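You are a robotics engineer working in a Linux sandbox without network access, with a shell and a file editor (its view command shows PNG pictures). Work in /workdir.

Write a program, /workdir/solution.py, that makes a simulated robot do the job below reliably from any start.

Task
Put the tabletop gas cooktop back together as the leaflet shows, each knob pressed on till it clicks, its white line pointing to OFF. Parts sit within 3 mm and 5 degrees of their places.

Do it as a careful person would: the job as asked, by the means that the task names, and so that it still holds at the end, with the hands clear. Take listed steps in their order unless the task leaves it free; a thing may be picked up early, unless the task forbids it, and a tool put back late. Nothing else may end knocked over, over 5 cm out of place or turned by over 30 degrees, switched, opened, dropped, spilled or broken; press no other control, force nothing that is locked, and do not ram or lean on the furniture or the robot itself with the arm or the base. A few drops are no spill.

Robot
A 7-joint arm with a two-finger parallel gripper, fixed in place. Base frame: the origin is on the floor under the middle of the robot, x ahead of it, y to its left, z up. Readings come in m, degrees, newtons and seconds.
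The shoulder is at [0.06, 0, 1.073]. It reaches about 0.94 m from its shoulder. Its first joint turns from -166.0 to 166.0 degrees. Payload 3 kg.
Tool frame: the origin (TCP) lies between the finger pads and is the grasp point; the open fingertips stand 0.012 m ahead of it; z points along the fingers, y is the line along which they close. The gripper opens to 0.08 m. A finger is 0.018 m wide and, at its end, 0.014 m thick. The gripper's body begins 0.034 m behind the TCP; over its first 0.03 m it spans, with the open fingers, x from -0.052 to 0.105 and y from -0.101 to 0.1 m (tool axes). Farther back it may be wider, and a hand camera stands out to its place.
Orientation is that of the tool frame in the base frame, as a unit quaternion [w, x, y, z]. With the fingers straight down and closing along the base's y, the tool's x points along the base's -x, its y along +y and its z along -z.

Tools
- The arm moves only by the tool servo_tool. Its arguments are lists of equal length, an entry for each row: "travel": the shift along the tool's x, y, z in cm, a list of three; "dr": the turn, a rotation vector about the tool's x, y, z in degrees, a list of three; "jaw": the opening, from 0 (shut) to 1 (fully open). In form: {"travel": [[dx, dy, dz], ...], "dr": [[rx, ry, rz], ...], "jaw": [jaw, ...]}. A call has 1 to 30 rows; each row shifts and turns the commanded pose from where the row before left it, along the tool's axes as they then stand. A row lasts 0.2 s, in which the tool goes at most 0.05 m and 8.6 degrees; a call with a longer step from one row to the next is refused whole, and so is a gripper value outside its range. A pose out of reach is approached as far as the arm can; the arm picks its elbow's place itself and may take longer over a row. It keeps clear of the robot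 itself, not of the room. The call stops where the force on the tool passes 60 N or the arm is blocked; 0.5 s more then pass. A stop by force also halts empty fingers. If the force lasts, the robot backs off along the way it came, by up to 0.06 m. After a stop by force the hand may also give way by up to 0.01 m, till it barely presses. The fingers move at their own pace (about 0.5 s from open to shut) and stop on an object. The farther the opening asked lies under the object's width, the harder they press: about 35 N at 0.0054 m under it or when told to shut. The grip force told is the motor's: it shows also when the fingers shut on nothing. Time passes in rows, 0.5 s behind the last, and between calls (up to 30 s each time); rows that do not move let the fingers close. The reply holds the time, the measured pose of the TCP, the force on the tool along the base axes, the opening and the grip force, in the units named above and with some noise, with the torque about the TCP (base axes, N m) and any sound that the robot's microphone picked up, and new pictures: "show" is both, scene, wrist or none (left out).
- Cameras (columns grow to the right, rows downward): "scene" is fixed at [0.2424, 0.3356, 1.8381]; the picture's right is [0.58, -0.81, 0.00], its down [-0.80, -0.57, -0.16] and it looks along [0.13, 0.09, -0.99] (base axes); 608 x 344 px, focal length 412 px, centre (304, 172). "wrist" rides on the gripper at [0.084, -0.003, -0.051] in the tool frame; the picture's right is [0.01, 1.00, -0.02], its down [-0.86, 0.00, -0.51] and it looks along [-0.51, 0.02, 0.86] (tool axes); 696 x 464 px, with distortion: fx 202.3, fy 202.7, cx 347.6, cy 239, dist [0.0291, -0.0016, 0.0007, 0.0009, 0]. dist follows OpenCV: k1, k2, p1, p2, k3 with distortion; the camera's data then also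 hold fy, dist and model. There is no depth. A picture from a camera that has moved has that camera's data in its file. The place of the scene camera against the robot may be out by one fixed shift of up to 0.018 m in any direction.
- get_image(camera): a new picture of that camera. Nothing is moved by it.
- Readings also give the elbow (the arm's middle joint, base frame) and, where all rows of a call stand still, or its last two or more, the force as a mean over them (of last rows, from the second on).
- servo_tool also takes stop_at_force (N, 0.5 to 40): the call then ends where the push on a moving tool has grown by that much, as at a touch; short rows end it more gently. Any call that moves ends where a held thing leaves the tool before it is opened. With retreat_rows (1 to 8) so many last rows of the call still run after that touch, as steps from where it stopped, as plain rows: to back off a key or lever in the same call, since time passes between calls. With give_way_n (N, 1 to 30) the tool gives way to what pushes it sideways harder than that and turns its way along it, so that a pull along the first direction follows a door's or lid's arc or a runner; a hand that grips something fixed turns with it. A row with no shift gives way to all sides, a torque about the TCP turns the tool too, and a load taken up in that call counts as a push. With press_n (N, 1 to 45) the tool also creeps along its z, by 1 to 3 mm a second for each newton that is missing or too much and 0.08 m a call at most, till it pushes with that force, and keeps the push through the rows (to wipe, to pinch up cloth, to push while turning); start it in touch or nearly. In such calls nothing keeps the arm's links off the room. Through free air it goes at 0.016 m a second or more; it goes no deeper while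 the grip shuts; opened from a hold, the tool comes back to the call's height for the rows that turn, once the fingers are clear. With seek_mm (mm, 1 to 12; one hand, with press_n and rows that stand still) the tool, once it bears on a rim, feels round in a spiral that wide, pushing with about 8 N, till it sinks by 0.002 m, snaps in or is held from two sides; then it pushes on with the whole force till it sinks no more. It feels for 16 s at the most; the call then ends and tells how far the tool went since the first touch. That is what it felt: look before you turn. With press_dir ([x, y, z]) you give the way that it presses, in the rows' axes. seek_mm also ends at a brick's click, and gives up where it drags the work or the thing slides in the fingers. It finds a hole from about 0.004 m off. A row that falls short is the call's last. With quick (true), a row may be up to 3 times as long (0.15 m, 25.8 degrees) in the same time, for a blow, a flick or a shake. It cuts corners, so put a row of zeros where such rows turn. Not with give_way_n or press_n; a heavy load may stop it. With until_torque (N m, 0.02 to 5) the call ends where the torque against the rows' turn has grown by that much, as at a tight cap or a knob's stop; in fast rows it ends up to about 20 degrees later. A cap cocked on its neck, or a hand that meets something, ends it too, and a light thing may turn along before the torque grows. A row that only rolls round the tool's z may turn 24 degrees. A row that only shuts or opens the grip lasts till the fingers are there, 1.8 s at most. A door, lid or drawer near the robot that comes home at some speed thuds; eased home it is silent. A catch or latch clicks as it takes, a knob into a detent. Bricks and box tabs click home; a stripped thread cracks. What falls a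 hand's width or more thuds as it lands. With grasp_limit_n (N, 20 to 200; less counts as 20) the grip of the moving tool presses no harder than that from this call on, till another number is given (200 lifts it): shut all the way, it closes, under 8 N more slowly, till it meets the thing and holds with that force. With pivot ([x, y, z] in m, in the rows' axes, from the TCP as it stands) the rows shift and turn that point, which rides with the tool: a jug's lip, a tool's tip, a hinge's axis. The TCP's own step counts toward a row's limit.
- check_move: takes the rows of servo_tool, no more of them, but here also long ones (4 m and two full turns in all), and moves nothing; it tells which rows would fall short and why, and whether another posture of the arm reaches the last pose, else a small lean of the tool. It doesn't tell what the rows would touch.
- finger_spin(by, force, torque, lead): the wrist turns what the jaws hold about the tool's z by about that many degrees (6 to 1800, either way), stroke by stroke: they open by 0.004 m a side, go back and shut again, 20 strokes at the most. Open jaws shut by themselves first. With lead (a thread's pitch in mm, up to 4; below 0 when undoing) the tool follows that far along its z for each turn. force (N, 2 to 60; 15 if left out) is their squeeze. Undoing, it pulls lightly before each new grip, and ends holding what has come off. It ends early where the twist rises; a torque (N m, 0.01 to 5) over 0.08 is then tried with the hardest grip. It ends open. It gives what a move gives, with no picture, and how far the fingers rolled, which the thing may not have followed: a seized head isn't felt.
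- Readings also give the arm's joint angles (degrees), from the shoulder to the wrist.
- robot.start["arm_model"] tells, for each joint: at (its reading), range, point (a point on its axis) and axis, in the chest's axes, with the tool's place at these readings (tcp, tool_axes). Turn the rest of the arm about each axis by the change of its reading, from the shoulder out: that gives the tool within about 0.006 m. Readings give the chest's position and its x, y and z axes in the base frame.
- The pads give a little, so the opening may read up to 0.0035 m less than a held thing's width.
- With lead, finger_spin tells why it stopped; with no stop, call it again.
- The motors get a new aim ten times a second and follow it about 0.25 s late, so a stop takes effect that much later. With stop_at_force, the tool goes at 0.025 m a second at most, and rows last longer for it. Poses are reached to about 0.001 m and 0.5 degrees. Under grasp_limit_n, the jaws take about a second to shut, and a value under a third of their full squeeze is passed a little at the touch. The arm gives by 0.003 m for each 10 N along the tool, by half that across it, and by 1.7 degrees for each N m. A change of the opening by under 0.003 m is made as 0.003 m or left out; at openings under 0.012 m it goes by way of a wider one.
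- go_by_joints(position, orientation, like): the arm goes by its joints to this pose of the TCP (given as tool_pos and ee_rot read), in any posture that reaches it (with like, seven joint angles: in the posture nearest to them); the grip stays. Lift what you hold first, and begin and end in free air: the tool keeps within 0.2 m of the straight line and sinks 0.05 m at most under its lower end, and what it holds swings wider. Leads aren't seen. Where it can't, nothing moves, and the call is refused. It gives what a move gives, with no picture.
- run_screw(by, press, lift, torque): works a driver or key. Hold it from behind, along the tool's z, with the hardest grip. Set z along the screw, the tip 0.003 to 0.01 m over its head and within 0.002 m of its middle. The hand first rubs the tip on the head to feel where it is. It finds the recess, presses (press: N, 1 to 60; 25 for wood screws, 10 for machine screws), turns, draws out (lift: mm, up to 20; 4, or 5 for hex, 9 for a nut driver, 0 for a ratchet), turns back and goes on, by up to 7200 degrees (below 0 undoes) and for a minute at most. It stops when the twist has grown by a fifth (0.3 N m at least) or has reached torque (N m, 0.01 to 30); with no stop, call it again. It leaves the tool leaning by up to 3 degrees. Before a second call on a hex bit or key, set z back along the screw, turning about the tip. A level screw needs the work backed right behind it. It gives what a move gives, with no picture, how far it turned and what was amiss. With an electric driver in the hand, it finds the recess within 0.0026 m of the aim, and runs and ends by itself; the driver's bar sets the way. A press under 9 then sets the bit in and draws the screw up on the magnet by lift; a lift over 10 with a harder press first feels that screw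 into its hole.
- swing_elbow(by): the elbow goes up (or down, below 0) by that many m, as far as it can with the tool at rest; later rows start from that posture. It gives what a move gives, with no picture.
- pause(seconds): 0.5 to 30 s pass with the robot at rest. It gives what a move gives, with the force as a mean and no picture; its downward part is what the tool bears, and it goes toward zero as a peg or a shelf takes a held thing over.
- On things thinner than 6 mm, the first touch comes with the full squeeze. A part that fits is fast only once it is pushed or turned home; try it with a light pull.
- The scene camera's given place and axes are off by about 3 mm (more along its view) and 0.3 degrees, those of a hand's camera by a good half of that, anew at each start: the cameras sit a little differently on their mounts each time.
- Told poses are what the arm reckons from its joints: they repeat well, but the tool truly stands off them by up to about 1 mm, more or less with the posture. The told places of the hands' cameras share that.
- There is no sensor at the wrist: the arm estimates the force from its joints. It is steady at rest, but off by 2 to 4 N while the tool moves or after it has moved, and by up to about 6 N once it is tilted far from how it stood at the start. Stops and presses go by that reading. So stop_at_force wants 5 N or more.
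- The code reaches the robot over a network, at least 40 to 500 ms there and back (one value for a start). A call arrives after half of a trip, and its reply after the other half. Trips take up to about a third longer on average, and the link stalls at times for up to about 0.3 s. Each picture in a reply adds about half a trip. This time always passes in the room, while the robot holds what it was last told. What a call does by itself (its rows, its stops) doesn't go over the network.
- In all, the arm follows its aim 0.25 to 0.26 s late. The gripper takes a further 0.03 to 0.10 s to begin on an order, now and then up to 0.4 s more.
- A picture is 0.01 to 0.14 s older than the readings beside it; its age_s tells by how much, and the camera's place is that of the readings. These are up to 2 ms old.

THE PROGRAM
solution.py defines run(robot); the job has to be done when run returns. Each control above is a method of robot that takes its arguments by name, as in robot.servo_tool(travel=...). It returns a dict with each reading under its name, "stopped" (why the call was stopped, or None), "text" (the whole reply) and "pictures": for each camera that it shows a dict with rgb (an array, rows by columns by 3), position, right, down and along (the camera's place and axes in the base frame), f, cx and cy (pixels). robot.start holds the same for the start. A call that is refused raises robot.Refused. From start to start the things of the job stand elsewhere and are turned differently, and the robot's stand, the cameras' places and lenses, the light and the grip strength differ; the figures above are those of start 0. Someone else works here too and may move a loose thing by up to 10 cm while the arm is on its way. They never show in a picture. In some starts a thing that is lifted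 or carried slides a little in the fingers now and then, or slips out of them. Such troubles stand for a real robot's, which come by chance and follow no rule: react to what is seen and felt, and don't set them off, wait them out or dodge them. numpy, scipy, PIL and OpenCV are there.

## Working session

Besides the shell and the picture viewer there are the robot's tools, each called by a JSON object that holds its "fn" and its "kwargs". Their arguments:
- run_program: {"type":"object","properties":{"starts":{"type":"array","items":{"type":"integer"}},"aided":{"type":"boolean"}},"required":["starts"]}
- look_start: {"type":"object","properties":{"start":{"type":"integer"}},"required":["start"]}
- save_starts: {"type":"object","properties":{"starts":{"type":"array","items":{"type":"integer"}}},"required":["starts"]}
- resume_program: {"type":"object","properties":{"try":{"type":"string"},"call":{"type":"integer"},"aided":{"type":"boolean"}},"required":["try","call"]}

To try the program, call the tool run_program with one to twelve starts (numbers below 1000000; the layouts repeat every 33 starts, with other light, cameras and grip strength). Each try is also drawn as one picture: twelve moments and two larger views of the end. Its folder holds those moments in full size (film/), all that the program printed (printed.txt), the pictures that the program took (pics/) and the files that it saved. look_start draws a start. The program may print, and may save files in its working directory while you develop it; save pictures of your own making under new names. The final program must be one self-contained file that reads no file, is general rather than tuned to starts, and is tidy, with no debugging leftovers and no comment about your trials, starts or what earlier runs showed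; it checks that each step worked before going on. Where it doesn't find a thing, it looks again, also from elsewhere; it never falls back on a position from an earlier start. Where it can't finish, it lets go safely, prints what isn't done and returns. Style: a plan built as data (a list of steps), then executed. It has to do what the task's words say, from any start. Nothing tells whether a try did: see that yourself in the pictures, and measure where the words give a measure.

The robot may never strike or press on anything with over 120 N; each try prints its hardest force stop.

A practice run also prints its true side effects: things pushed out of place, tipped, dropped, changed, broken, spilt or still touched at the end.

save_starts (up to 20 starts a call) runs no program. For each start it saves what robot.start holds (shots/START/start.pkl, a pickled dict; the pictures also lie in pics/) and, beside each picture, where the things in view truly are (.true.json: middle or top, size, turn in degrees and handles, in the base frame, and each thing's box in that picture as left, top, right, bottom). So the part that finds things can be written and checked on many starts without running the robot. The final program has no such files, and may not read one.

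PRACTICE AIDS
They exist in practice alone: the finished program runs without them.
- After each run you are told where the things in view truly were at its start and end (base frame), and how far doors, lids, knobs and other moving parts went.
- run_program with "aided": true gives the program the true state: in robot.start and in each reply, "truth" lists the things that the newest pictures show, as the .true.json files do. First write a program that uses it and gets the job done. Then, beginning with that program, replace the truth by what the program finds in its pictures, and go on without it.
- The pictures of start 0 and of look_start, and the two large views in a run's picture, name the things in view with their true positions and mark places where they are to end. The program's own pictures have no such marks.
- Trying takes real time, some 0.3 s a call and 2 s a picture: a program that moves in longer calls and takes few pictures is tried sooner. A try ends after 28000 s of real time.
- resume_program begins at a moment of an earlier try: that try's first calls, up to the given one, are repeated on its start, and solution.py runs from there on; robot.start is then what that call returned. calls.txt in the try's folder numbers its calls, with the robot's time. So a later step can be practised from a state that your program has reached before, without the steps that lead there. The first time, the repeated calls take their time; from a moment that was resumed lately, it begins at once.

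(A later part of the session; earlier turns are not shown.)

```bash
cd /workdir; cat src/e_job.py
```

```text
# ---------------------------------------------------------------------------- grasps

@dataclass
class Grasp:
    tool: np.ndarray        # the tool in the part's frame
    width: float            # of the part between the fingers
    cost: float
    fits: bool              # whether the part can be fitted in this grasp, or only set down
    rib: tuple = None       # the (middle, normal, thickness) of a flat piece that the fingers close on

    @property
    def opening(self):
        return min(self.width + 13, OPEN)

    def outcome(self, in_hand, width):
        """How a part sits in the hand once the fingers have closed to a width; None if they missed it."""
        if self.rib and abs(width - self.rib[2] + 0.5) < 2.5:
            middle, normal = apply(in_hand, self.rib[0]), in_hand[:3, :3] @ self.rib[1]
            axis = np.cross(normal, (0, np.sign(normal[1]), 0))
            squared = turned(in_hand, unit(axis) * np.degrees(np.arcsin(np.linalg.norm(axis))), middle)
            return shifted(squared, (0, -middle[1], 0))
        return in_hand if abs(width - self.width + 0.5) < (2.5 if self.fits else self.width / 2) else None


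PITCHES = (0, 10, -10, 20, -20, 30, -30, 40, -40, 48, -48)


def pinch(tips, heading, pitch):
    """A tool pose at which the fingers' lowest corners close at the place `tips`."""
    sine, cosine = np.sin(np.radians(pitch)), np.cos(np.radians(pitch))
    tcp = tips + UP * (FINGERTIPS * cosine + 9 * abs(sine)) - direction(heading) * 3 * sine
    return hand_frame(tcp, heading, pitch)


@functools.lru_cache(maxsize=None)
def grasps(shape):
    """Ways to take an upright part."""
    found = []

    def add(place, tips, heading, width, cost=0.0, fitting_pitch=-1, roll=0, rib=None):
        for pitch in PITCHES:
            tool = pinch(place + UP * tips, heading, pitch)
            tool = turned(tool, direction(heading) * roll, place + UP * (tips + 6))
            found.append(Grasp(tool, width, cost + (pitch / 20) ** 2 + abs(pitch) / 20 + abs(roll) / 3,
                               abs(pitch) <= fitting_pitch, rib))

    middle = np.zeros(3)
    if shape.kind == "bowl":
        for angle, side in itertools.product(range(0, 360, 15), (90, -90)):
            add(direction(angle) * (shape.radius - 1.5), 5.5, angle + side, 3, fitting_pitch=30)
    elif shape.kind in ("head", "cap"):
        for heading in range(0, 360, 15):
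            add(middle, 6.5, heading, 2 * shape.radius, fitting_pitch=20)
    elif shape.kind == "support":
        for angle, back in itertools.product((45, 135, 225, 315), (180, 0)):
            inner, outer = (direction(angle) * r for r in (0.7 * shape.radius - 15, shape.radius - 10))
            add(inner, 40, angle + back, 7, fitting_pitch=45)
            add(outer, 38, angle + back, 7, cost=3, fitting_pitch=45)
            for skew in (-36, -18, 18, 36):
                add(outer, 38, angle + back + skew, 7 + abs(skew) / 2.2, cost=4 + abs(skew) / 4,
                    rib=(outer + UP * 45, direction(angle + 90), 7))
    else:
        bar = (UP * 19, direction(0), 13)
        for heading in (90, 270):
            add(middle, 12.5, heading, 13, fitting_pitch=10, rib=bar)
            for end in (-10, 10):
                add(direction(90) * end, 12.5, heading, 13, cost=3, rib=bar)
        for heading in range(0, 360, 15):
            add(middle, 1.5, heading, 34, cost=3)
            across = np.abs(direction(heading)[:2])
            for roll in (0, 11, -11, 22, -22):
                add(middle, 13 + abs(roll) / 6, heading, min(across @ (31.5, 13), 33),
                    cost=1 + 6 * across.prod(), roll=roll, rib=bar)
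    return found


def rim_grasps(part):
    """Ways to take an overturned part across its rim; the best let the hand turn it back farthest."""
    shape, found = part.shape, []
    base = frame(shape.hub, tilt=(180, 0, 0))
    if lean(part.pose) < 150:
        base = inverse(part.pose) @ frame(apply(part.pose, shape.hub), bearing(part.pose[:, 2]))
    for heading, pitch in itertools.product(range(0, 360, 15), PITCHES):
        tool = base @ pinch(-UP * (8 if shape is KNOB else 4.3), heading, pitch)
        left = min(lean(hand_frame((0, 0, 0), 0, p) @ inverse(tool)) for p in (40, -48))
        found.append(Grasp(tool, 2 * shape.radius, left / 2 + 30 * abs(tool[2, 1]), False))
    return found


# ---------------------------------------------------------------------------- the plan

@dataclass
class Step:
    name: str
    shape: Shape
    seat: tuple             # of the part's foot, in the cooktop's frame
    entry: float            # the height over the seat at which the part begins to engage
    on: Shape = None        # the part that it has to be centred on, if not the cooktop's own fitting
    play: float = 0.6       # how far off the middle of that it may be aimed
    clicks: bool = False


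PLAN = [
    Step("large drip bowl", LARGE_BOWL, (*LARGE_BURNER, 0), 16),
    Step("small drip bowl", SMALL_BOWL, (*SMALL_BURNER, 0), 16),
    Step("large burner head", LARGE_HEAD, (*LARGE_BURNER, 7), 9),
    Step("small burner head", SMALL_HEAD, (*SMALL_BURNER, 7), 9),
    Step("large burner cap", LARGE_CAP, (*LARGE_BURNER, 21.2), 7, on=LARGE_HEAD),
    Step("small burner cap", SMALL_CAP, (*SMALL_BURNER, 21.2), 7, on=SMALL_HEAD),
    Step("large pan support", LARGE_SUPPORT, (*LARGE_BURNER, 0), 18, on=LARGE_BOWL, play=1.5),
    Step("small pan support", SMALL_SUPPORT, (*SMALL_BURNER, 0), 18, on=SMALL_BOWL, play=1.5),
    Step("left knob", KNOB, (*LEFT_STEM, 2.2), 13, clicks=True),
    Step("right knob", KNOB, (*RIGHT_STEM, 2.2), 13, clicks=True),
]
LAST_LOOK = [step for step in PLAN if step.shape.kind == "support"]     # these lie loosely on top
ATTEMPTS = 12
VANTAGES = [(0, -100, 230, 0), (0, -130, 210, 40), (0, -130, 210, -40), (0, -170, 170, 0)]   # x, y, z, turn
LEDGES = np.array([frame((x, -68, 0), 90) for x in (-160, -110, 110, 160)])     # the camera can dip there
SEEN = 0.6                  # the agreement from which a fit is believed


# ---------------------------------------------------------------------------- the job

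class Job:
    def __init__(self, robot):
        self.arm = Arm(robot)
        self.cooktop = None
        self.leaflets = []      # the poses in which the leaflet may stand
        self.parts = []
        self.doubted = []       # finds that a closer look or the hand didn't bear out
        self.checked = []       # the steps, once for each time that their outcome was looked at
        self.bound_for = self.arm.pose
        self.failed = []        # where the hand was bound for when trouble came
        self.vantages = itertools.cycle(VANTAGES)
        self.held = None        # the part in the fingers
        self.in_hand = None     # its pose in the tool frame
        self.as_taken = None    # that pose when the fingers closed
        self.grip = 0.0         # and their opening then

    # ------------------------------------------------------------------ what is where

    def bodies(self, *without):
        """The cooktop and the parts that lie on it or about it, as (shape, pose) pairs."""
        fixed = [(shape, self.cooktop @ pose) for shape, pose in [(HOUSING, frame()), *FITTINGS.members]]
        return fixed + [(p.shape, p.pose) for p in self.parts if p not in without and p is not self.held]

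    def loose_parts(self, *without):
        return [p for p in self.parts if not p.fitted and p not in without]

    def relief(self, *without):
        return Relief(self.cooktop, self.leaflets, self.bodies(*without))

    def assembly(self):
        return Assembly(FITTINGS.members + [(p.shape, inverse(self.cooktop) @ p.pose)
                                            for p in self.parts if p.fitted])

    def wanted(self, shape):
        """How many parts of a shape aren't accounted for."""
        return sum(s.shape is shape for s in PLAN) - sum(p.shape is shape for p in self.parts)

    def search(self, sights, half, stale=()):
        """Takes up the missing parts that show around the centres of (view, centre) pairs.

        The `stale` parts stay where they were last seen unless they show clearly.
        """
        self.parts = [p for p in self.parts if p not in stale]
        relief, others, found = self.relief(), self.bodies(), []
        in_bowls = [apply(p.pose, direction(angle) * 0.65 * p.shape.radius)      # black on black
                    for p in self.parts if p.shape.kind == "bowl" and p.fitted for angle in range(0, 360, 30)]
        in_bowls = [(place, view) for view, centre in sights for place in in_bowls
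                    if np.linalg.norm(place - centre) < half[0]]
        for shape in dict.fromkeys(s.shape for s in PLAN if self.wanted(s.shape)):
            plain = [(place, view) for view, centre in sights
                     for place in part_spots(shape, view, relief, centre, half, 4)]
            for spots, tilted in ((plain, False), (plain, True), (in_bowls, True)):
                if any(p.shape is shape and self.credit(p) > SEEN + 0.1 and self.vacant(p) for p in found):
                    break
                found += [part_at(shape, place, [view], relief, others, tilted) for place, view in spots]
        found += [Part(p.shape, p.pose, min(p.score, SEEN + 0.15)) for p in stale]
        for part in sorted(found, key=lambda p: -self.credit(p)):
            if part.score > SEEN - 0.15 and self.wanted(part.shape) and self.vacant(part):
                self.parts.append(part)

    def doubts(self, part):
        """How often such a find at this place has come to nothing."""
        return sum(p.shape is part.shape and gap(p.pose, part.pose) < 20 for p in self.doubted)

    def credit(self, part):
        """A find's agreement, less what makes it unlikely."""
        against = off_board(part.pose, self.cooktop) + self.doubts(part)
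        return part.score - min(lean(part.pose), 30) / 300 - 0.15 * against

    def vacant(self, part):
        """Whether no known loose part lies where this one seems to."""
        return all(gap(part.pose, p.pose) > 0.6 * min(part.shape.radius, p.shape.radius) + 8
                   for p in self.parts if not p.fitted)

    # ------------------------------------------------------------------ getting about

    def swept(self):
        """The points of the hand and its load, in the tool frame."""
        points = hand_points(max(self.arm.width, self.arm.opening))
        if self.held:
            points = np.vstack([points, apply(self.in_hand, self.held.shape.cloud[::3])])
        return points

    def travel(self, goal):
        """Goes up as far as needed, across and down to a pose."""
        start, points, relief, self.bound_for = self.arm.aim, self.swept(), self.relief(), goal
        middle = self.cooktop @ frame((0, -170, 0))
        front = [frame(middle[:3, 3] - p[:3, 3]) @ p for p in (start, goal)]
        routes = []
        for penalty, stops in ((0, []), (40, front[:1]), (40, front[1:]), (60, front)):
            corners = [shifted(p, UP * (self.cooktop[2, 3] - p[2, 3])) for p in [start, *stops, goal]]
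            poses = corners[:1] + [p for a, b in zip(corners, corners[1:]) for p in self.arm.path(a, b, 10)]
            cloud = np.array([apply(p, points) for p in poses])
            rise = max(14 - relief.headroom(cloud, 8), self.cooktop[2, 3] + 15 - cloud[..., 2].min())
            level = self.cooktop[2, 3] + rise
            corners = [shifted(p, UP * rise) for p in corners]
            corners[0][2, 3], corners[-1][2, 3] = max(level, start[2, 3]), max(level, goal[2, 3])
            if all(self.arm.slack(shifted(p, UP * rise)) > 1 for p in poses):
                routes.append((max(level, min(start[2, 3], goal[2, 3])) + penalty, corners))
                if level <= max(start[2, 3], goal[2, 3]) + 40:
                    break
        if not routes:
            raise Trouble("no clear way leads to the aim")
        for corner in min(routes, key=lambda r: r[0])[1]:
            if gap(corner, self.arm.aim) > 1.5 or angle_between(corner, self.arm.aim) > 1:
                self.arm.go(corner, 30 if self.held else 45)
        if gap(goal, self.arm.aim) > 1.5:
            self.arm.go(goal, 15, stop_at_force=12)

    def failures(self, tool):
        """How often the hand has had trouble at about this pose."""
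        return sum(gap(tool, pose) < 45 and angle_between(tool, pose) < 20 for pose in self.failed)

    def within_reach(self, pose):
        """The pose drawn toward the robot as far as it has to be."""
        while self.arm.slack(pose) < 15:
            pose = shifted(pose, -10 * direction(self.arm.azimuth(pose[:3, 3])))
        return pose

    def viewpoint(self, target, heading, elevation, distance, pitch=0.0):
        eye = target + distance * (UP * np.sin(np.radians(elevation))
                                   - direction(heading) * np.cos(np.radians(elevation)))
        pose = hand_frame((0, 0, 0), heading, pitch)
        return shifted(pose, eye - apply(pose, self.arm.camera[:3, 3]))

    def look_at(self, target, turn=0.0, distance=190.0):
        """A view of a place, from as near and as steep as the arm can manage."""
        relief, points, outward = self.relief(), hand_points(OPEN), self.arm.azimuth(target)
        self.arm.opening = OPEN
        for drawn, farther, swing, (elevation, pitch) in itertools.product(
                (False, True), (1, 1.25, 1.6, 2), (turn, turn / 2), ((65, 0), (52, 0), (45, 10), (38, 20))):
            pose = self.viewpoint(target, outward + swing, elevation, distance * farther, pitch)
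            pose = self.within_reach(pose) if drawn else pose
            if (self.arm.reaches(pose, 12) and self.failures(pose) < 2
                    and relief.headroom(apply(pose, points), 8) > 15):
                self.travel(pose)
                return self.arm.look()
        raise Trouble("the camera can't be brought to the place")

    # ------------------------------------------------------------------ finding things

    def find_cooktop(self):
        """Looks for the cooktop with the scene camera, then round about with the hand's."""
        arm = self.arm
        picture = arm.robot.get_image(camera="scene")["pictures"]["scene"]
        scene = View(picture, white_balance(picture))
        score, pose = find_cooktop(scene, arm.shoulder + (300, 0, 0), FITTINGS)
        hints = [pose] if score > 0.4 else []
        for azimuth in [arm.azimuth(hint[:3, 3]) for hint in hints] + [0, 45, 90, 20, -25, -70]:
            if arm.pose[2, 3] < arm.shoulder[2] - 100:
                arm.go(shifted(arm.pose, UP * (arm.shoulder[2] - arm.pose[2, 3])))
            arm.go(hand_frame(arm.shoulder + direction(azimuth) * 490 + UP * 40, azimuth), 45)
            ahead = arm.shoulder + direction(azimuth) * 650
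            score, pose = find_cooktop(arm.look(), ahead, FITTINGS, hints=hints)
            seen_twice = any(gap(pose, hint) < 45 and angle_between(pose, hint) < 4 for hint in hints)
            if score > (0.3 if seen_twice else 0.55):
< truncated lines 281-513 >
...----------------------------- putting down

    def tool_over(self, goal, height):
        """The pose of the tool at which the held part is at a height over a goal."""
        return shifted(goal, UP * height) @ inverse(self.in_hand)

    def miss(self, goal):
        """How far the held part is beside, and how far over, a goal."""
        error = (self.arm.pose @ self.in_hand - goal)[:3, 3]
        return np.hypot(*error[:2]), error[2]

    def release(self):
        """Lets go and rises. A part that clings to a finger is taken back down and rocked off."""
        arm, low = self.arm, self.arm.aim
        self.held.pose = arm.pose @ self.in_hand
        for clung in (False, True, True):
            if clung:
                arm.feel(low)
            arm.set_opening(self.grip + 7)
            if clung:
                points, relief = hand_points(arm.opening), self.relief()
                rocked = [low @ frame(tilt=(0, angle, 0)) for angle in (15, -15, -8, 8)]
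                arm.feel(min(rocked, key=lambda pose: self.strain(pose, points, relief) > 12), 14)
                arm.move(low, 2)
            arm.go(shifted(low, UP * 35), 10)
            arm.set_opening(0)
            if not self.still_held():
                self.held = None
                return
        raise Trouble("it clings to a finger")

    def still_held(self):
        return self.arm.width > max(self.grip - 5, 1.5)

    def righted(self, part, relief):
        """A goal for an overturned part: so that it tips upright or else, half way there, on its rim."""
        points, best = hand_points(self.grip + 7), (np.inf, None)
        patch = grid(range(-33, 34, 3), range(-33, 34, 3), [1])
        ledges = [p for p in self.cooktop @ LEDGES if relief.headroom(apply(p, patch)) > 0]
        for rest, pitch in itertools.product(self.rests(part) + ledges, range(-48, 55, 3)):
            goal = hand_frame((0, 0, 0), bearing(rest[:, 0]), pitch) @ self.in_hand
            goal = relief.rested(part.shape, shifted(goal, rest[:3, 3] - apply(goal, part.shape.middle)))
            cost = min(max(lean(goal), 12) / 3, 18 + abs(lean(goal) - 90) / 2) + abs(pitch) / 50
            if cost < best[0]:
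                cost += self.strain(self.tool_over(goal, 0), points, relief)
            if cost < best[0] and lean(goal) > 54:      # it will have to be taken again, from its top's side
                hub, top = apply(goal, part.shape.hub) + UP * 8, bearing(goal[:, 2])
                tools = hand_frame(hub, top, -40), hand_frame(hub, top + 180, 40)
                cost += min(15, *(self.strain(tool, points, relief) for tool in tools))
            best = min(best, (cost, goal), key=lambda b: b[0])
        return best[1]

    def set_down(self):
        """Puts the held part on a free place, or else back where it was."""
        part, relief = self.held, self.relief()
        if part.overturned:
            goal = self.righted(part, relief)
        else:
            goal = self.best_goal(self.rests(part), self.in_hand, self.grip + 7, relief)[1]
        goal = part.pose if goal is None else goal
        self.travel(self.tool_over(goal, 25))
        self.check_hold()
        self.arm.go(self.tool_over(goal, 8), 10, stop_at_force=12)
        self.arm.feel(self.tool_over(goal, -5))
        self.release()
        if 25 < lean(goal) < 75:
            tipped_to = goal[:3, 3] - direction(bearing(goal[:, 2])) * part.shape.radius / 2
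            part.pose = relief.rested(part.shape, frame(tipped_to))

    def under(self, step):
        return [p for p in self.parts if p.fitted and p.shape is step.on]

    def aim(self, step, seat, view):
        """The seat, moved toward where a view shows the thing that the part goes into or round."""
        under = self.under(step)
        others = [(p.shape, view.tool @ self.in_hand if p is self.held else p.pose)
                  for p in self.parts if p not in under] + [(HOUSING, self.cooktop)]
        shape, pose = (step.on, under[0].pose) if under else (FITTINGS, self.cooktop)
        seen = fit([shape], pose, [view], (1, 1, 0.01, 0.01, 0.01, 0.01), others, reaches=(4, 3, 2, 1.5))
        off = (apply(seen, (0, 0, 0) if under else step.seat) - seat[:3, 3]) * (1, 1, 0)
        return shifted(seat, unit(off) * max(0.0, np.linalg.norm(off) - step.play))

    def place(self, step):
        """Brings the held part over its seat, lowers it in and lets go."""
        arm = self.arm
        seat = goal = self.best_goal(self.seats(step), self.in_hand, self.grip + 7, self.relief())[1]
        if seat is None:
            raise Trouble("it can't be fitted as it is held")
        self.travel(self.tool_over(goal, step.entry + 22))
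        self.check_hold()
        for _ in range(4):
            arm.go(self.tool_over(goal, step.entry + 5), 8, stop_at_force=12)
            goal = self.aim(step, seat, self.check_hold())
            if self.miss(goal)[0] < 2.5:
                arm.go(self.tool_over(goal, step.entry + 2), 4, stop_at_force=12)
                if self.press_home(goal) if step.clicks else self.lower(goal):
                    self.release()
                    return
        raise Trouble("it doesn't go into its seat")

    def lower(self, goal):
        """Lowers the held part till it all but rests, centres it, and tells whether it went in."""
        for _ in range(3):
            self.arm.feel(self.tool_over(goal, 0.5))
            beside, over = self.miss(goal)
            if over > 3 or beside < 0.6:
                break
            self.arm.trim(0.6)
        return over <= 3

    def bear_on_skirt(self):
        """Takes a knob on its stem again, lower, so that the fingers can't skid down it under a push."""
        arm, pose = self.arm, self.arm.pose @ self.in_hand
        arm.set_opening(self.grip + 5)
        arm.move(shifted(arm.aim, -UP * 12), 1, stop_at_force=6)
        arm.set_opening(0)
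        self.in_hand = self.as_taken = inverse(arm.pose) @ pose

    def press_home(self, goal):
        """Puts the held knob on its stem and presses, a little harder each time, till it clicks."""
        arm, clicks, free = self.arm, self.arm.clicks, self.arm.push
        arm.feel(self.tool_over(goal, 0))
        if self.miss(goal)[1] > 5:
            arm.servo([arm.aim] * 3, press_n=10, seek_mm=3)
            arm.trim(1)
        on_stem = self.miss(goal)[1] < 5
        if on_stem and arm.clicks == clicks:
            self.bear_on_skirt()
        while on_stem and arm.clicks == clicks and arm.push < 56 and gap(arm.aim, arm.pose) < 40:
            if arm.move(shifted(arm.aim, -UP * (3 if arm.push - free < 38 else 1.5)), 1.6):
                break
        arm.move(shifted(arm.aim, UP * (arm.pose - arm.aim)[2, 3]), 5)
        return arm.clicks > clicks or on_stem and arm.feel(shifted(arm.aim, UP * 8), 6)

    # ------------------------------------------------------------------ checking

    def seen_cooktop(self, views):
        """The pose of the cooktop in views; the known one where they don't show it well."""
        shapes = [self.assembly(), HOUSING]
        others = [(p.shape, p.pose) for p in self.loose_parts()]

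        def score(pose):
            return np.mean([agreement(shape, pose, views, others) for shape in shapes])

        def fitted(start):
            return fit(shapes, start, views, (5, 5, 0.01, 0.01, 0.01, 2), others,
                       reaches=(8, 6, 4, 3, 2, 1.5))

        pose = fitted(self.cooktop)
        if score(pose) < 0.4:
            found = find_cooktop(views[-1], self.cooktop[:3, 3], shapes[0], self.cooktop[2:3, 3])[1]
            pose = fitted(shifted(found, UP * (self.cooktop - found)[2, 3]))
        return pose if score(pose) > max(score(self.cooktop) + 0.05, 0.4) else self.cooktop

    def shift_cooktop(self, pose):
        for part in self.parts:
            if part.fitted:
                part.pose = pose @ inverse(self.cooktop) @ part.pose
        self.cooktop = pose

    def follow_cooktop(self, view, allowed):
        """Measures the cooktop anew where a view shows it shifted by more than is allowed."""
        pose = self.seen_cooktop([view])
        if max(gap(pose, self.cooktop), 2.5 * angle_between(pose, self.cooktop)) > allowed:
            self.shift_cooktop(pose)
            self.shift_cooktop(self.seen_cooktop(self.views_all_round()))

    def sits(self, step, part, views, lenience):
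        """Whether views show a part flat in its seat and turned right; if so, its pose is noted."""
        shape, others = part.shape, self.bodies(part)
        seat = min(self.seats(step), key=lambda s: angle_between(s, part.pose))

        def best_fit(starts, spread):
            fits = [fit([shape], start, views, spread, others, reaches=(4, 3, 2, 1.5)) for start in starts]
            return max(((agreement(shape, pose, views, others), pose) for pose in fits), key=lambda f: f[0])

        turns = [seat @ frame(yaw=yaw) for yaw in (range(-40, 46, 5) if shape.period else [0])]
        score, flat = best_fit(turns, (2, 2, 0.01, 0.01, 0.01, 3))
        cocked = [flat @ turned(frame(3 * side), 8 * np.cross(side, UP), -shape.radius * side)
                  for side in map(direction, range(0, 360, 30))]
        free_score, free = best_fit([flat] + cocked, LYING)
        leeway = 2.2 if free[2, 3] < flat[2, 3] - 2 else 1.0     # a part that isn't home rides high
        if lean(free) < 3 * leeway and gap(free, flat) < 2.5 * leeway:
            score = max(score, free_score)
        needed = max(SEEN - 0.05 * (1 + len(views)), free_score - 0.12 * lenience)
        if score < needed or gap(flat, seat) > 2.3 * lenience or angle_between(flat, seat) > 3.5:
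            return False
        if shape is KNOB and stripe_contrast(flat, views) < stripe_contrast(flat @ frame(yaw=180), views):
            return False
        part.pose, part.score = flat, score
        return True

    def confirm(self, step, part):
        """Looks whether a part sits in its place, from other sides if in doubt."""
        views, part.fitted = [], None
        lenience = min(1 + self.checked.count(step) / 3, 2)     # later looks allow for the views' error
        self.checked.append(step)
        for turn, allowed in ((0, 3), (60, 1.5), (-60, 3)):
            views.append(self.look_at(apply(self.cooktop, step.seat), turn, 140 + part.shape.radius))
            self.follow_cooktop(views[-1], allowed)
            if self.sits(step, part, views, lenience):
                part.fitted = step
                return
        if not step.clicks:
            raise Trouble("it doesn't sit in its place")
        part.fitted = step      # pulling it off again could lift the cooktop
        print(f"{step.name}: it has clicked, but isn't seen to sit right")

    # ------------------------------------------------------------------ the steps

    def prepare(self):
        self.find_cooktop()
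        self.calibrate()
        self.survey()
        if sum(self.credit(part) > SEEN for part in self.parts) < len(PLAN):
            self.survey()

    def make_room(self, hemmed_in):
        """Moves the nearest loose part away from one that the hand can't get at."""
        def space(other):
            return gap(other.pose, hemmed_in.pose) - other.shape.radius - hemmed_in.shape.radius

        for other in sorted((p for p in self.loose_parts(hemmed_in) if space(p) < 50), key=space):
            part, views = self.locate(other.shape, other.pose)
            grasp = self.choose_grasp(part)[0]
            if grasp:
                self.pick(part, grasp, views)
                self.set_down()
                hemmed_in.visits = 0
                return
        raise Trouble("the hand can't get at it")

    def install(self, step):
        """Takes a part and fits it, setting it down on the way where it needs a better grasp."""
        if self.held:
            self.set_down()
            self.follow_cooktop(self.look_at(apply(self.cooktop, step.seat)), 1)
        for detour in (8, 8, 14, 100):
            part, views = self.locate(step.shape, self.cooktop @ frame(step.seat))
            grasp, fits = self.choose_grasp(part, self.seats(step), detour)
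            if grasp is None:
                self.make_room(part)
                continue
            self.pick(part, grasp, views)
            if fits:
                self.place(step)
                self.confirm(step, part)
                return
            self.set_down()
        raise Trouble("no grasp lets it be fitted")

    def ensure(self, step):
        """Does a step or, where it has been done, looks whether it still holds."""
        part = next((p for p in self.parts if p.fitted is step), None)
        if part:
            self.confirm(step, part)
        else:
            self.install(step)

    def recover(self):
        """Frees the hand after trouble, and notes where a part that has slipped out went."""
        arm = self.arm
        self.failed.append(self.bound_for)
        if gap(arm.aim, arm.pose) > 2.5:
            arm.move(arm.pose, 5)
        if self.held:
            arm.set_opening(0)
            if not self.still_held():
                part, self.held = self.held, None
                part.pose = self.relief(part).rested(part.shape, arm.pose @ self.in_hand)
        if self.cooktop is not None and arm.pose[2, 3] < self.cooktop[2, 3] + 80:
            arm.move(shifted(arm.pose, UP * 30), 8, stop_at_force=15)

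    def attempt(self, name, action, *arguments):
        """Does something, anew after each trouble, and tells whether it worked."""
        for number in range(ATTEMPTS):
            try:
                if number:
                    self.recover()
                action(*arguments)
                return True
            except (Trouble, self.arm.robot.Refused) as trouble:
                print(f"{name}: {trouble}")
        return False

    def open_steps(self):
        return [step for step in PLAN if not any(p.fitted is step for p in self.parts)]

    def empty_hand(self):
        if self.held:
            self.set_down()

    def withdraw(self):
        """Puts down what is still held, if need be right under the hand, and takes the hand clear."""
        arm = self.arm
        if not self.attempt("putting it down", self.empty_hand):
            arm.move(shifted(arm.pose, -UP * 200), 5, stop_at_force=8)
            arm.set_opening(self.grip + 14)
            self.held = None
        if self.cooktop is not None:
            self.travel(self.within_reach(hand_frame(apply(self.cooktop, (0, -200, 230)),
                                                     bearing(self.cooktop[:, 1]))))


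def run(robot):
    job = Job(robot)
    try:
        if job.attempt("finding the cooktop", job.prepare):
            for step in PLAN + LAST_LOOK:
                if not job.attempt(step.name, job.ensure, step):
                    break
    finally:
        job.attempt("withdrawing", job.withdraw)
        for step in job.open_steps():
            print(f"not done: {step.name}")
```

```bash
cd /workdir; sed -n 281,513p src/e_job.py
```

```text
                self.cooktop, self.leaflets = pose, find_leaflet([], pose)
                return
        raise Trouble("the cooktop isn't to be seen")

    def views_all_round(self):
        target, back = apply(self.cooktop, (0, -25, 0)), bearing(self.cooktop[:, 1])
        self.arm.opening, views = OPEN, []
        for turn, elevation, distance, pitch in ((0, 42, 230, 22), (-70, 68, 220, 0), (70, 68, 220, 0),
                                                 (165, 92, 200, -28)):
            self.travel(self.within_reach(self.viewpoint(target, back + turn, elevation, distance, pitch)))
            views.append(self.arm.look())
        return views

    def calibrate(self):
        """Measures the cooktop from all round, and with it how the camera truly sits on the hand."""
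        views = self.views_all_round()
        steps = np.arange(-12, 13, 1.5)
        start = best_starts(FITTINGS, [self.cooktop @ frame((0, 0, z)) for z in (-6, 0, 6)],
                            grid(steps, steps, [0]), views[1], 1.5)[0]
        pose = fit([FITTINGS, HOUSING], start, views, LEVEL, reaches=(7, 6, 5, 4, 3, 2), camera_spread=MOUNT)
        if agreement(FITTINGS, pose, views) < 0.36:
            raise Trouble("the cooktop looks different from near")
        self.cooktop = pose
        pose = shifted(pose, UP * (self.feel_plate() - pose[2, 3]))
        self.cooktop = fit([FITTINGS], pose, views, (20, 20, 0.1, 0.01, 0.01, 10),
                           reaches=(4, 3, 2, 2, 1.5, 1.5), camera_spread=MOUNT)
        self.arm.correction = inverse(views[0].told) @ views[0].camera

    def feel_plate(self):
        """The height of the plate, felt with the fingertips."""
        pose = hand_frame(apply(self.cooktop, (0, -50, FINGERTIPS + 9)), bearing(self.cooktop[:, 1]))
        self.arm.opening = 14
        self.travel(pose)
        if not self.arm.feel(shifted(pose, -UP * 19), 6):
            raise Trouble("the plate isn't felt where it is seen")
        return self.arm.pose[2, 3] - FINGERTIPS

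    def survey(self):
        """Looks over the worktop for all loose parts, each time from other places."""
        aside, ahead, height, turn = next(self.vantages)
        back, sights = bearing(self.cooktop[:, 1]), []
        on_the_left = apply(inverse(self.cooktop), self.arm.pose[:3, 3])[0] < 0
        self.arm.opening = OPEN
        for x in (-330, 0, 330) if on_the_left else (330, 0, -330):
            pose = hand_frame(apply(self.cooktop, (x + aside, ahead, height)), back + turn)
            self.travel(self.within_reach(pose))
            sights.append((self.arm.look(), apply(self.cooktop, (x * 1.15, -20, 0))))
        if len(self.leaflets) > 1:
            self.leaflets = find_leaflet([view for view, _ in sights], self.cooktop)
        self.search(sights, (210, 250), self.loose_parts())

    def refresh(self, view, target):
        """Checks the other loose parts in a view of one, and looks nearby for those that have gone."""
        for part in self.loose_parts(target):
            others = self.bodies(part)
            if gap(part.pose, view.camera) > 330 or trace(part.shape, part.pose, view, others).share < 0.7:
                continue
            if refine(part.shape, part.pose, [view], self.relief(part), others).score < SEEN - 0.15:
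                self.search([(view, part.pose[:3, 3])], (130, 130), [part])

    def measure(self, part, views):
        """Updates a loose part's pose from views of it, and tells whether they bear it out."""
        relief, others = self.relief(part), self.bodies(part)
        best = refine(part.shape, part.pose, views, relief, others)
        place = apply(part.pose, part.shape.middle)
        for tilted in (False, True):
            if best.score < 0.8:
                found = part_at(part.shape, place, views, relief, others, tilted)
                best = max(best, found, key=lambda p: p.score)
        if best.score < SEEN - 0.04 * min(self.doubts(part), 2):     # a find that keeps coming back
            return False
        turn, period = bearing((inverse(best.pose) @ part.pose)[:, 0]), part.shape.period or 1
        part.pose, part.score = best.pose @ frame(yaw=round(turn / period) * period), best.score
        return True

    def doubt(self, part):
        self.parts.remove(part)
        self.doubted.append(part)

    def locate(self, shape, near):
        """The loose part of a shape that is next to a pose, seen from close by, and the views of it."""
        def nearest():
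            return min((p for p in self.loose_parts() if p.shape is shape),
                       key=lambda p: (p.visits > 1, gap(p.pose, near)), default=None)

        if nearest() and nearest().visits > 2:
            self.doubt(nearest())
        if self.wanted(shape):
            self.survey()
        missing, distance, first = self.wanted(shape), 150 + shape.radius, nearest()
        for looks_left in (2, 1, 0):
            part = nearest()
            if not part or self.wanted(shape) > missing:
                break
            part.visits += 1
            turn = (0, -50, 40)[self.doubts(part) % 3]
            views = [self.look_at(part.pose[:3, 3], turn, distance)]
            seen = self.measure(part, views)
            if seen:
                self.refresh(views[0], part)
            if seen and lean(part.pose) > 3:
                views.append(self.look_at(part.pose[:3, 3], turn + 60, distance))
                seen = self.measure(part, views)
            if seen:
                return part, views
            self.doubt(part)
            if looks_left:
                self.search([(views[-1], first.pose[:3, 3])], (130, 130))
        raise Trouble("it isn't where it was seen")

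    # ------------------------------------------------------------------ choosing a grasp

    def strain(self, tool, points, relief):
        """What speaks against a pose of the hand; infinite where it can't be taken."""
        if not self.arm.reaches(tool):
            return np.inf
        room = relief.room(apply(tool, points))
        return ({8: 0, 5: 0.7, 3: 3, 1: 10, 0: np.inf}[room] + abs(self.arm.twist(tool)) / 120
                + (max(0.0, 25 - self.arm.slack(tool)) / 10) ** 2 + min(self.failures(tool), 4) ** 3 / 3)

    def seats(self, step):
        """The poses in which a step's part is in its place."""
        return [self.cooktop @ frame(step.seat, yaw) for yaw in range(0, 360, step.shape.period or 15)]

    def rests(self, part):
        """Poses on the board where a part can be set down: near the arm or, to turn it over, anywhere."""
        relief, reach = self.relief(part), part.shape.radius + 22
        disc = grid(np.arange(-reach, reach, 5), np.arange(-reach, reach, 5), [BOARD_LEVEL + 1])
        disc = disc[np.hypot(disc[:, 0], disc[:, 1]) < reach]
        spots = grid(np.arange(-400, 401, 20), np.arange(-180, 100, 10), [0])
        spots = spots[(np.abs(spots[:, :2] - BOARD_MIDDLE) < BOARD - part.shape.radius - 5).all(1)]
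        free = [apply(self.cooktop, s + UP * BOARD_LEVEL) for s in spots
                if relief.headroom(apply(self.cooktop, disc + s)) > 0]
        free.sort(key=lambda s: np.linalg.norm(s - [self.arm.shoulder, part.pose[:3, 3]], axis=1) @ (1, 0.3))
        chosen, back = free[:12:4], bearing(self.cooktop[:, 0])
        for spot in free if part.overturned else ():
            if all(np.linalg.norm(spot - other) > 110 for other in chosen):
                chosen.append(spot)
        return [frame(spot, back + yaw) for spot in chosen[:12] for yaw in range(0, 360, 30)]

    def best_goal(self, goals, in_hand, opening, relief):
        """The easiest of a part's goal poses for the way it is held, and its strain."""
        points, best = hand_points(opening), (np.inf, None)
        tools = [(goal, goal @ inverse(in_hand)) for goal in goals]
        for goal, tool in sorted(tools, key=lambda g: abs(self.arm.twist(g[1]))):
            if abs(self.arm.twist(tool)) / 120 < best[0]:
                best = min(best, (self.strain(tool, points, relief), goal), key=lambda b: b[0])
        return best

    def choose_grasp(self, part, seats=(), detour=0.0):
        """The easiest grasp, if any, and whether it leads to a seat or only to a better place to lie.

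        Setting the part down on the way counts as so much strain as `detour`.
        """
        relief, options = self.relief(part), []
        for grasp in rim_grasps(part) if part.overturned else grasps(part.shape):
            tool = part.pose @ grasp.tool
            if self.arm.reaches(tool):
                points = hand_points(grasp.opening)
                cost = grasp.cost + self.strain(tool, points, relief)
                if cost < np.inf and not part.shape.holds(apply(grasp.tool, points)).any():
                    options.append((cost, grasp))
        options.sort(key=lambda o: o[0])
        if options and part.overturned:
            return options[0][1], False
        best, rests = (np.inf, None, False), None
        for cost, grasp in options:
            if grasp.fits and cost < best[0]:
                strain = self.best_goal(seats, inverse(grasp.tool), grasp.opening, relief)[0]
                best = min(best, (cost + strain, grasp, True), key=lambda b: b[0])
        for cost, grasp in options:
            if cost + detour < best[0]:
                rests = rests or self.rests(part)
                strain = self.best_goal(rests, inverse(grasp.tool), grasp.opening, relief)[0]
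                best = min(best, (cost + detour + strain, grasp, False), key=lambda b: b[0])
        return best[1:]

    # ------------------------------------------------------------------ picking up

    def pick(self, part, grasp, views):
        """Takes a part, after a last look from just above it."""
        arm, planned = self.arm, part.pose
        arm.opening = grasp.opening
        self.travel(shifted(planned @ grasp.tool, UP * 28))
        view = arm.look()
        seen = self.measure(part, views + [view])
        ends = [part.pose @ frame(yaw=yaw) @ grasp.tool for yaw in (0, 180)]    # those of a knob look alike
        tool = min(ends, key=lambda pose: angle_between(pose, arm.aim))
        if not seen or gap(part.pose, planned) > 6 or angle_between(tool, arm.aim) > 25:
            raise Trouble("it has been moved")
        self.refresh(view, part)
        if self.relief(part).stuck(apply(tool, hand_points(grasp.opening))):
            raise Trouble("something has come in the way")
        arm.go(shifted(tool, UP * 22), 15, stop_at_force=12)
        touched = arm.move(tool, 3, stop_at_force=9)
        if gap(arm.pose, tool) > (2.5 if touched else 4):
            raise Trouble("the fingers didn't get down to it")
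        arm.set_opening(0)
        self.in_hand = self.as_taken = grasp.outcome(inverse(arm.pose) @ part.pose, arm.width)
        if self.in_hand is None:
            arm.set_opening(grasp.opening)
            raise Trouble("the fingers didn't close on it")
        self.held, self.grip, part.visits = part, arm.width, 0
        arm.go(shifted(arm.aim, UP * 25), 8)
        self.check_hold()

    def check_hold(self):
        """Measures how the part sits in the fingers now, and gives the view."""
        view, shape, others = self.arm.look(), self.held.shape, self.bodies()
        tool = view.tool
        expected = tool @ self.in_hand
        unturned = turned(expected, rotation_vector(tool @ self.as_taken @ inverse(expected)), tool[:3, 3])
        doubt = 0.03 if shape.kind in ("bowl", "support") else 0.15     # only their weight turns them

        def fitted(start, spread, handicap):
            pose = fit([shape], start, [view], spread, others, tool[:3, :3], tool[:3, 3])
            return agreement(shape, pose, [view], others) - handicap, pose

        fits = [fitted(unturned, (4, 1, 4, 0.4, 0.4, 0.4), 0), fitted(expected, (6, 1, 6, 4, 10, 4), doubt)]
        shifts = grid(np.arange(-14, 15, 1.5), [0], np.arange(-8, 15, 1.5)) @ tool[:3, :3].T
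        if max(f[0] for f in fits) < 0.75:
            fits += [fitted(start, (4, 1, 4, 0.4, 0.4, 0.4), 0.03)
                     for start in best_starts(shape, [unturned], shifts, view, 1.5, others)]
        if max(f[0] for f in fits) < 0.75:
            turns = [turned(unturned, tool[:3, 1] * a, tool[:3, 3]) for a in range(-42, 43, 6)]
            fits += [fitted(start, (6, 1, 6, 4, 10, 4), 2 * doubt)
                     for start in best_starts(shape, turns, shifts, view, 1.5, others)]
        score, pose = max(fits, key=lambda f: f[0])
        if score > SEEN - 0.2:
            self.in_hand = inverse(tool) @ pose
        return view

    # ------------------------------------------------------------------ putting down
```

```bash
cd /workdir; ls runs/057_start7013; cat runs/057_start7013/printed.txt | head -40; sed -n 1,90p runs/057_start7013/calls.txt | cut -c1-220; ls runs/057_start7013/pics | head -80
```

```text
calls.txt
film
film.png
pics
printed.txt
solution.py
small drip bowl: the arm was stopped: stopped in row 1: the held thing left the tool; the commanded pose is now the measured one
small drip bowl: it isn't where it was seen
small drip bowl: it isn't where it was seen
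small drip bowl: it isn't where it was seen
small drip bowl: it isn't where it was seen
small drip bowl: it isn't where it was seen
small drip bowl: it isn't where it was seen
small drip bowl: it has been moved
small drip bowl: it isn't where it was seen
small drip bowl: it isn't where it was seen
small drip bowl: it isn't where it was seen
small drip bowl: it isn't where it was seen
not done: small drip bowl
not done: large burner head
not done: small burner head
not done: large burner cap
not done: small burner cap
not done: large pan support
not done: small pan support
not done: left knob
not done: right knob
1 0.1 s get_image
2 2.7 s servo_tool
3 2.9 s get_image
4 6.4 s servo_tool
5 6.5 s get_image
6 9.3 s servo_tool
7 9.4 s get_image
8 14.0 s servo_tool
9 14.1 s get_image
10 17.9 s servo_tool
11 18.0 s get_image
12 23.5 s servo_tool
13 25.4 s servo_tool
14 27.8 s servo_tool
15 29.2 s servo_tool
16 31.6 s servo_tool
17 32.5 s servo_tool
18 32.6 s get_image
19 35.0 s servo_tool
20 35.1 s get_image
21 37.4 s servo_tool
22 37.5 s get_image
23 62.1 s servo_tool
24 62.2 s get_image
25 63.9 s servo_tool
26 65.8 s servo_tool
27 65.9 s get_image
28 67.0 s servo_tool
29 69.2 s servo_tool
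30 70.3 s servo_tool
31 71.7 s servo_tool
32 71.8 s get_image
33 73.0 s servo_tool
34 75.7 s servo_tool
35 75.8 s get_image
36 77.2 s servo_tool
37 77.3 s get_image
38 78.4 s servo_tool
39 81.4 s servo_tool
40 82.4 s servo_tool
41 83.8 s servo_tool
42 84.9 s servo_tool
43 86.9 s servo_tool
44 87.0 s get_image
45 91.0 s servo_tool
46 92.6 s servo_tool
47 92.7 s get_image
48 105.3 s servo_tool
49 107.2 s servo_tool
50 107.3 s get_image
51 108.5 s servo_tool
52 110.7 s servo_tool
53 111.7 s servo_tool
54 113.2 s servo_tool
55 113.3 s get_image
56 114.5 s servo_tool
57 115.1 s servo_tool
58 115.9 s servo_tool
59 117.8 s servo_tool
60 118.8 s servo_tool
61 119.0 s get_image
62 123.7 s servo_tool
63 123.8 s get_image
64 126.3 s servo_tool
65 126.4 s get_image
66 128.8 s servo_tool
67 128.9 s get_image
68 161.0 s servo_tool
69 161.1 s get_image
70 171.0 s servo_tool
71 171.1 s get_image
72 179.9 s servo_tool
73 180.0 s get_image
74 182.8 s servo_tool
75 182.9 s get_image
76 185.2 s servo_tool
77 185.3 s get_image
78 187.7 s servo_tool
79 187.8 s get_image
80 208.7 s servo_tool
81 208.8 s get_image
82 218.7 s servo_tool
83 218.8 s get_image
84 228.7 s servo_tool
85 228.8 s get_image
86 232.3 s servo_tool
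87 232.4 s get_image
88 235.6 s servo_tool
89 235.7 s get_image
90 238.1 s servo_tool
000_scene.json
000_scene.png
000_wrist.json
000_wrist.png
001_scene.json
001_scene.png
003_wrist.json
003_wrist.png
006_wrist.json
006_wrist.png
008_wrist.json
008_wrist.png
011_wrist.json
011_wrist.png
013_wrist.json
013_wrist.png
022_wrist.json
022_wrist.png
025_wrist.json
025_wrist.png
027_wrist.json
027_wrist.png
030_wrist.json
030_wrist.png
033_wrist.json
033_wrist.png
039_wrist.json
039_wrist.png
043_wrist.json
043_wrist.png
045_wrist.json
045_wrist.png
054_wrist.json
054_wrist.png
058_wrist.json
058_wrist.png
062_wrist.json
062_wrist.png
068_wrist.json
068_wrist.png
075_wrist.json
075_wrist.png
077_wrist.json
077_wrist.png
080_wrist.json
080_wrist.png
082_wrist.json
082_wrist.png
085_wrist.json
085_wrist.png
088_wrist.json
088_wrist.png
090_wrist.json
090_wrist.png
093_wrist.json
093_wrist.png
095_wrist.json
095_wrist.png
097_wrist.json
097_wrist.png
100_wrist.json
100_wrist.png
102_wrist.json
102_wrist.png
105_wrist.json
105_wrist.png
107_wrist.json
107_wrist.png
109_wrist.json
109_wrist.png
111_wrist.json
111_wrist.png
114_wrist.json
114_wrist.png
116_wrist.json
116_wrist.png
119_wrist.json
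119_wrist.png
121_wrist.json
121_wrist.png
```

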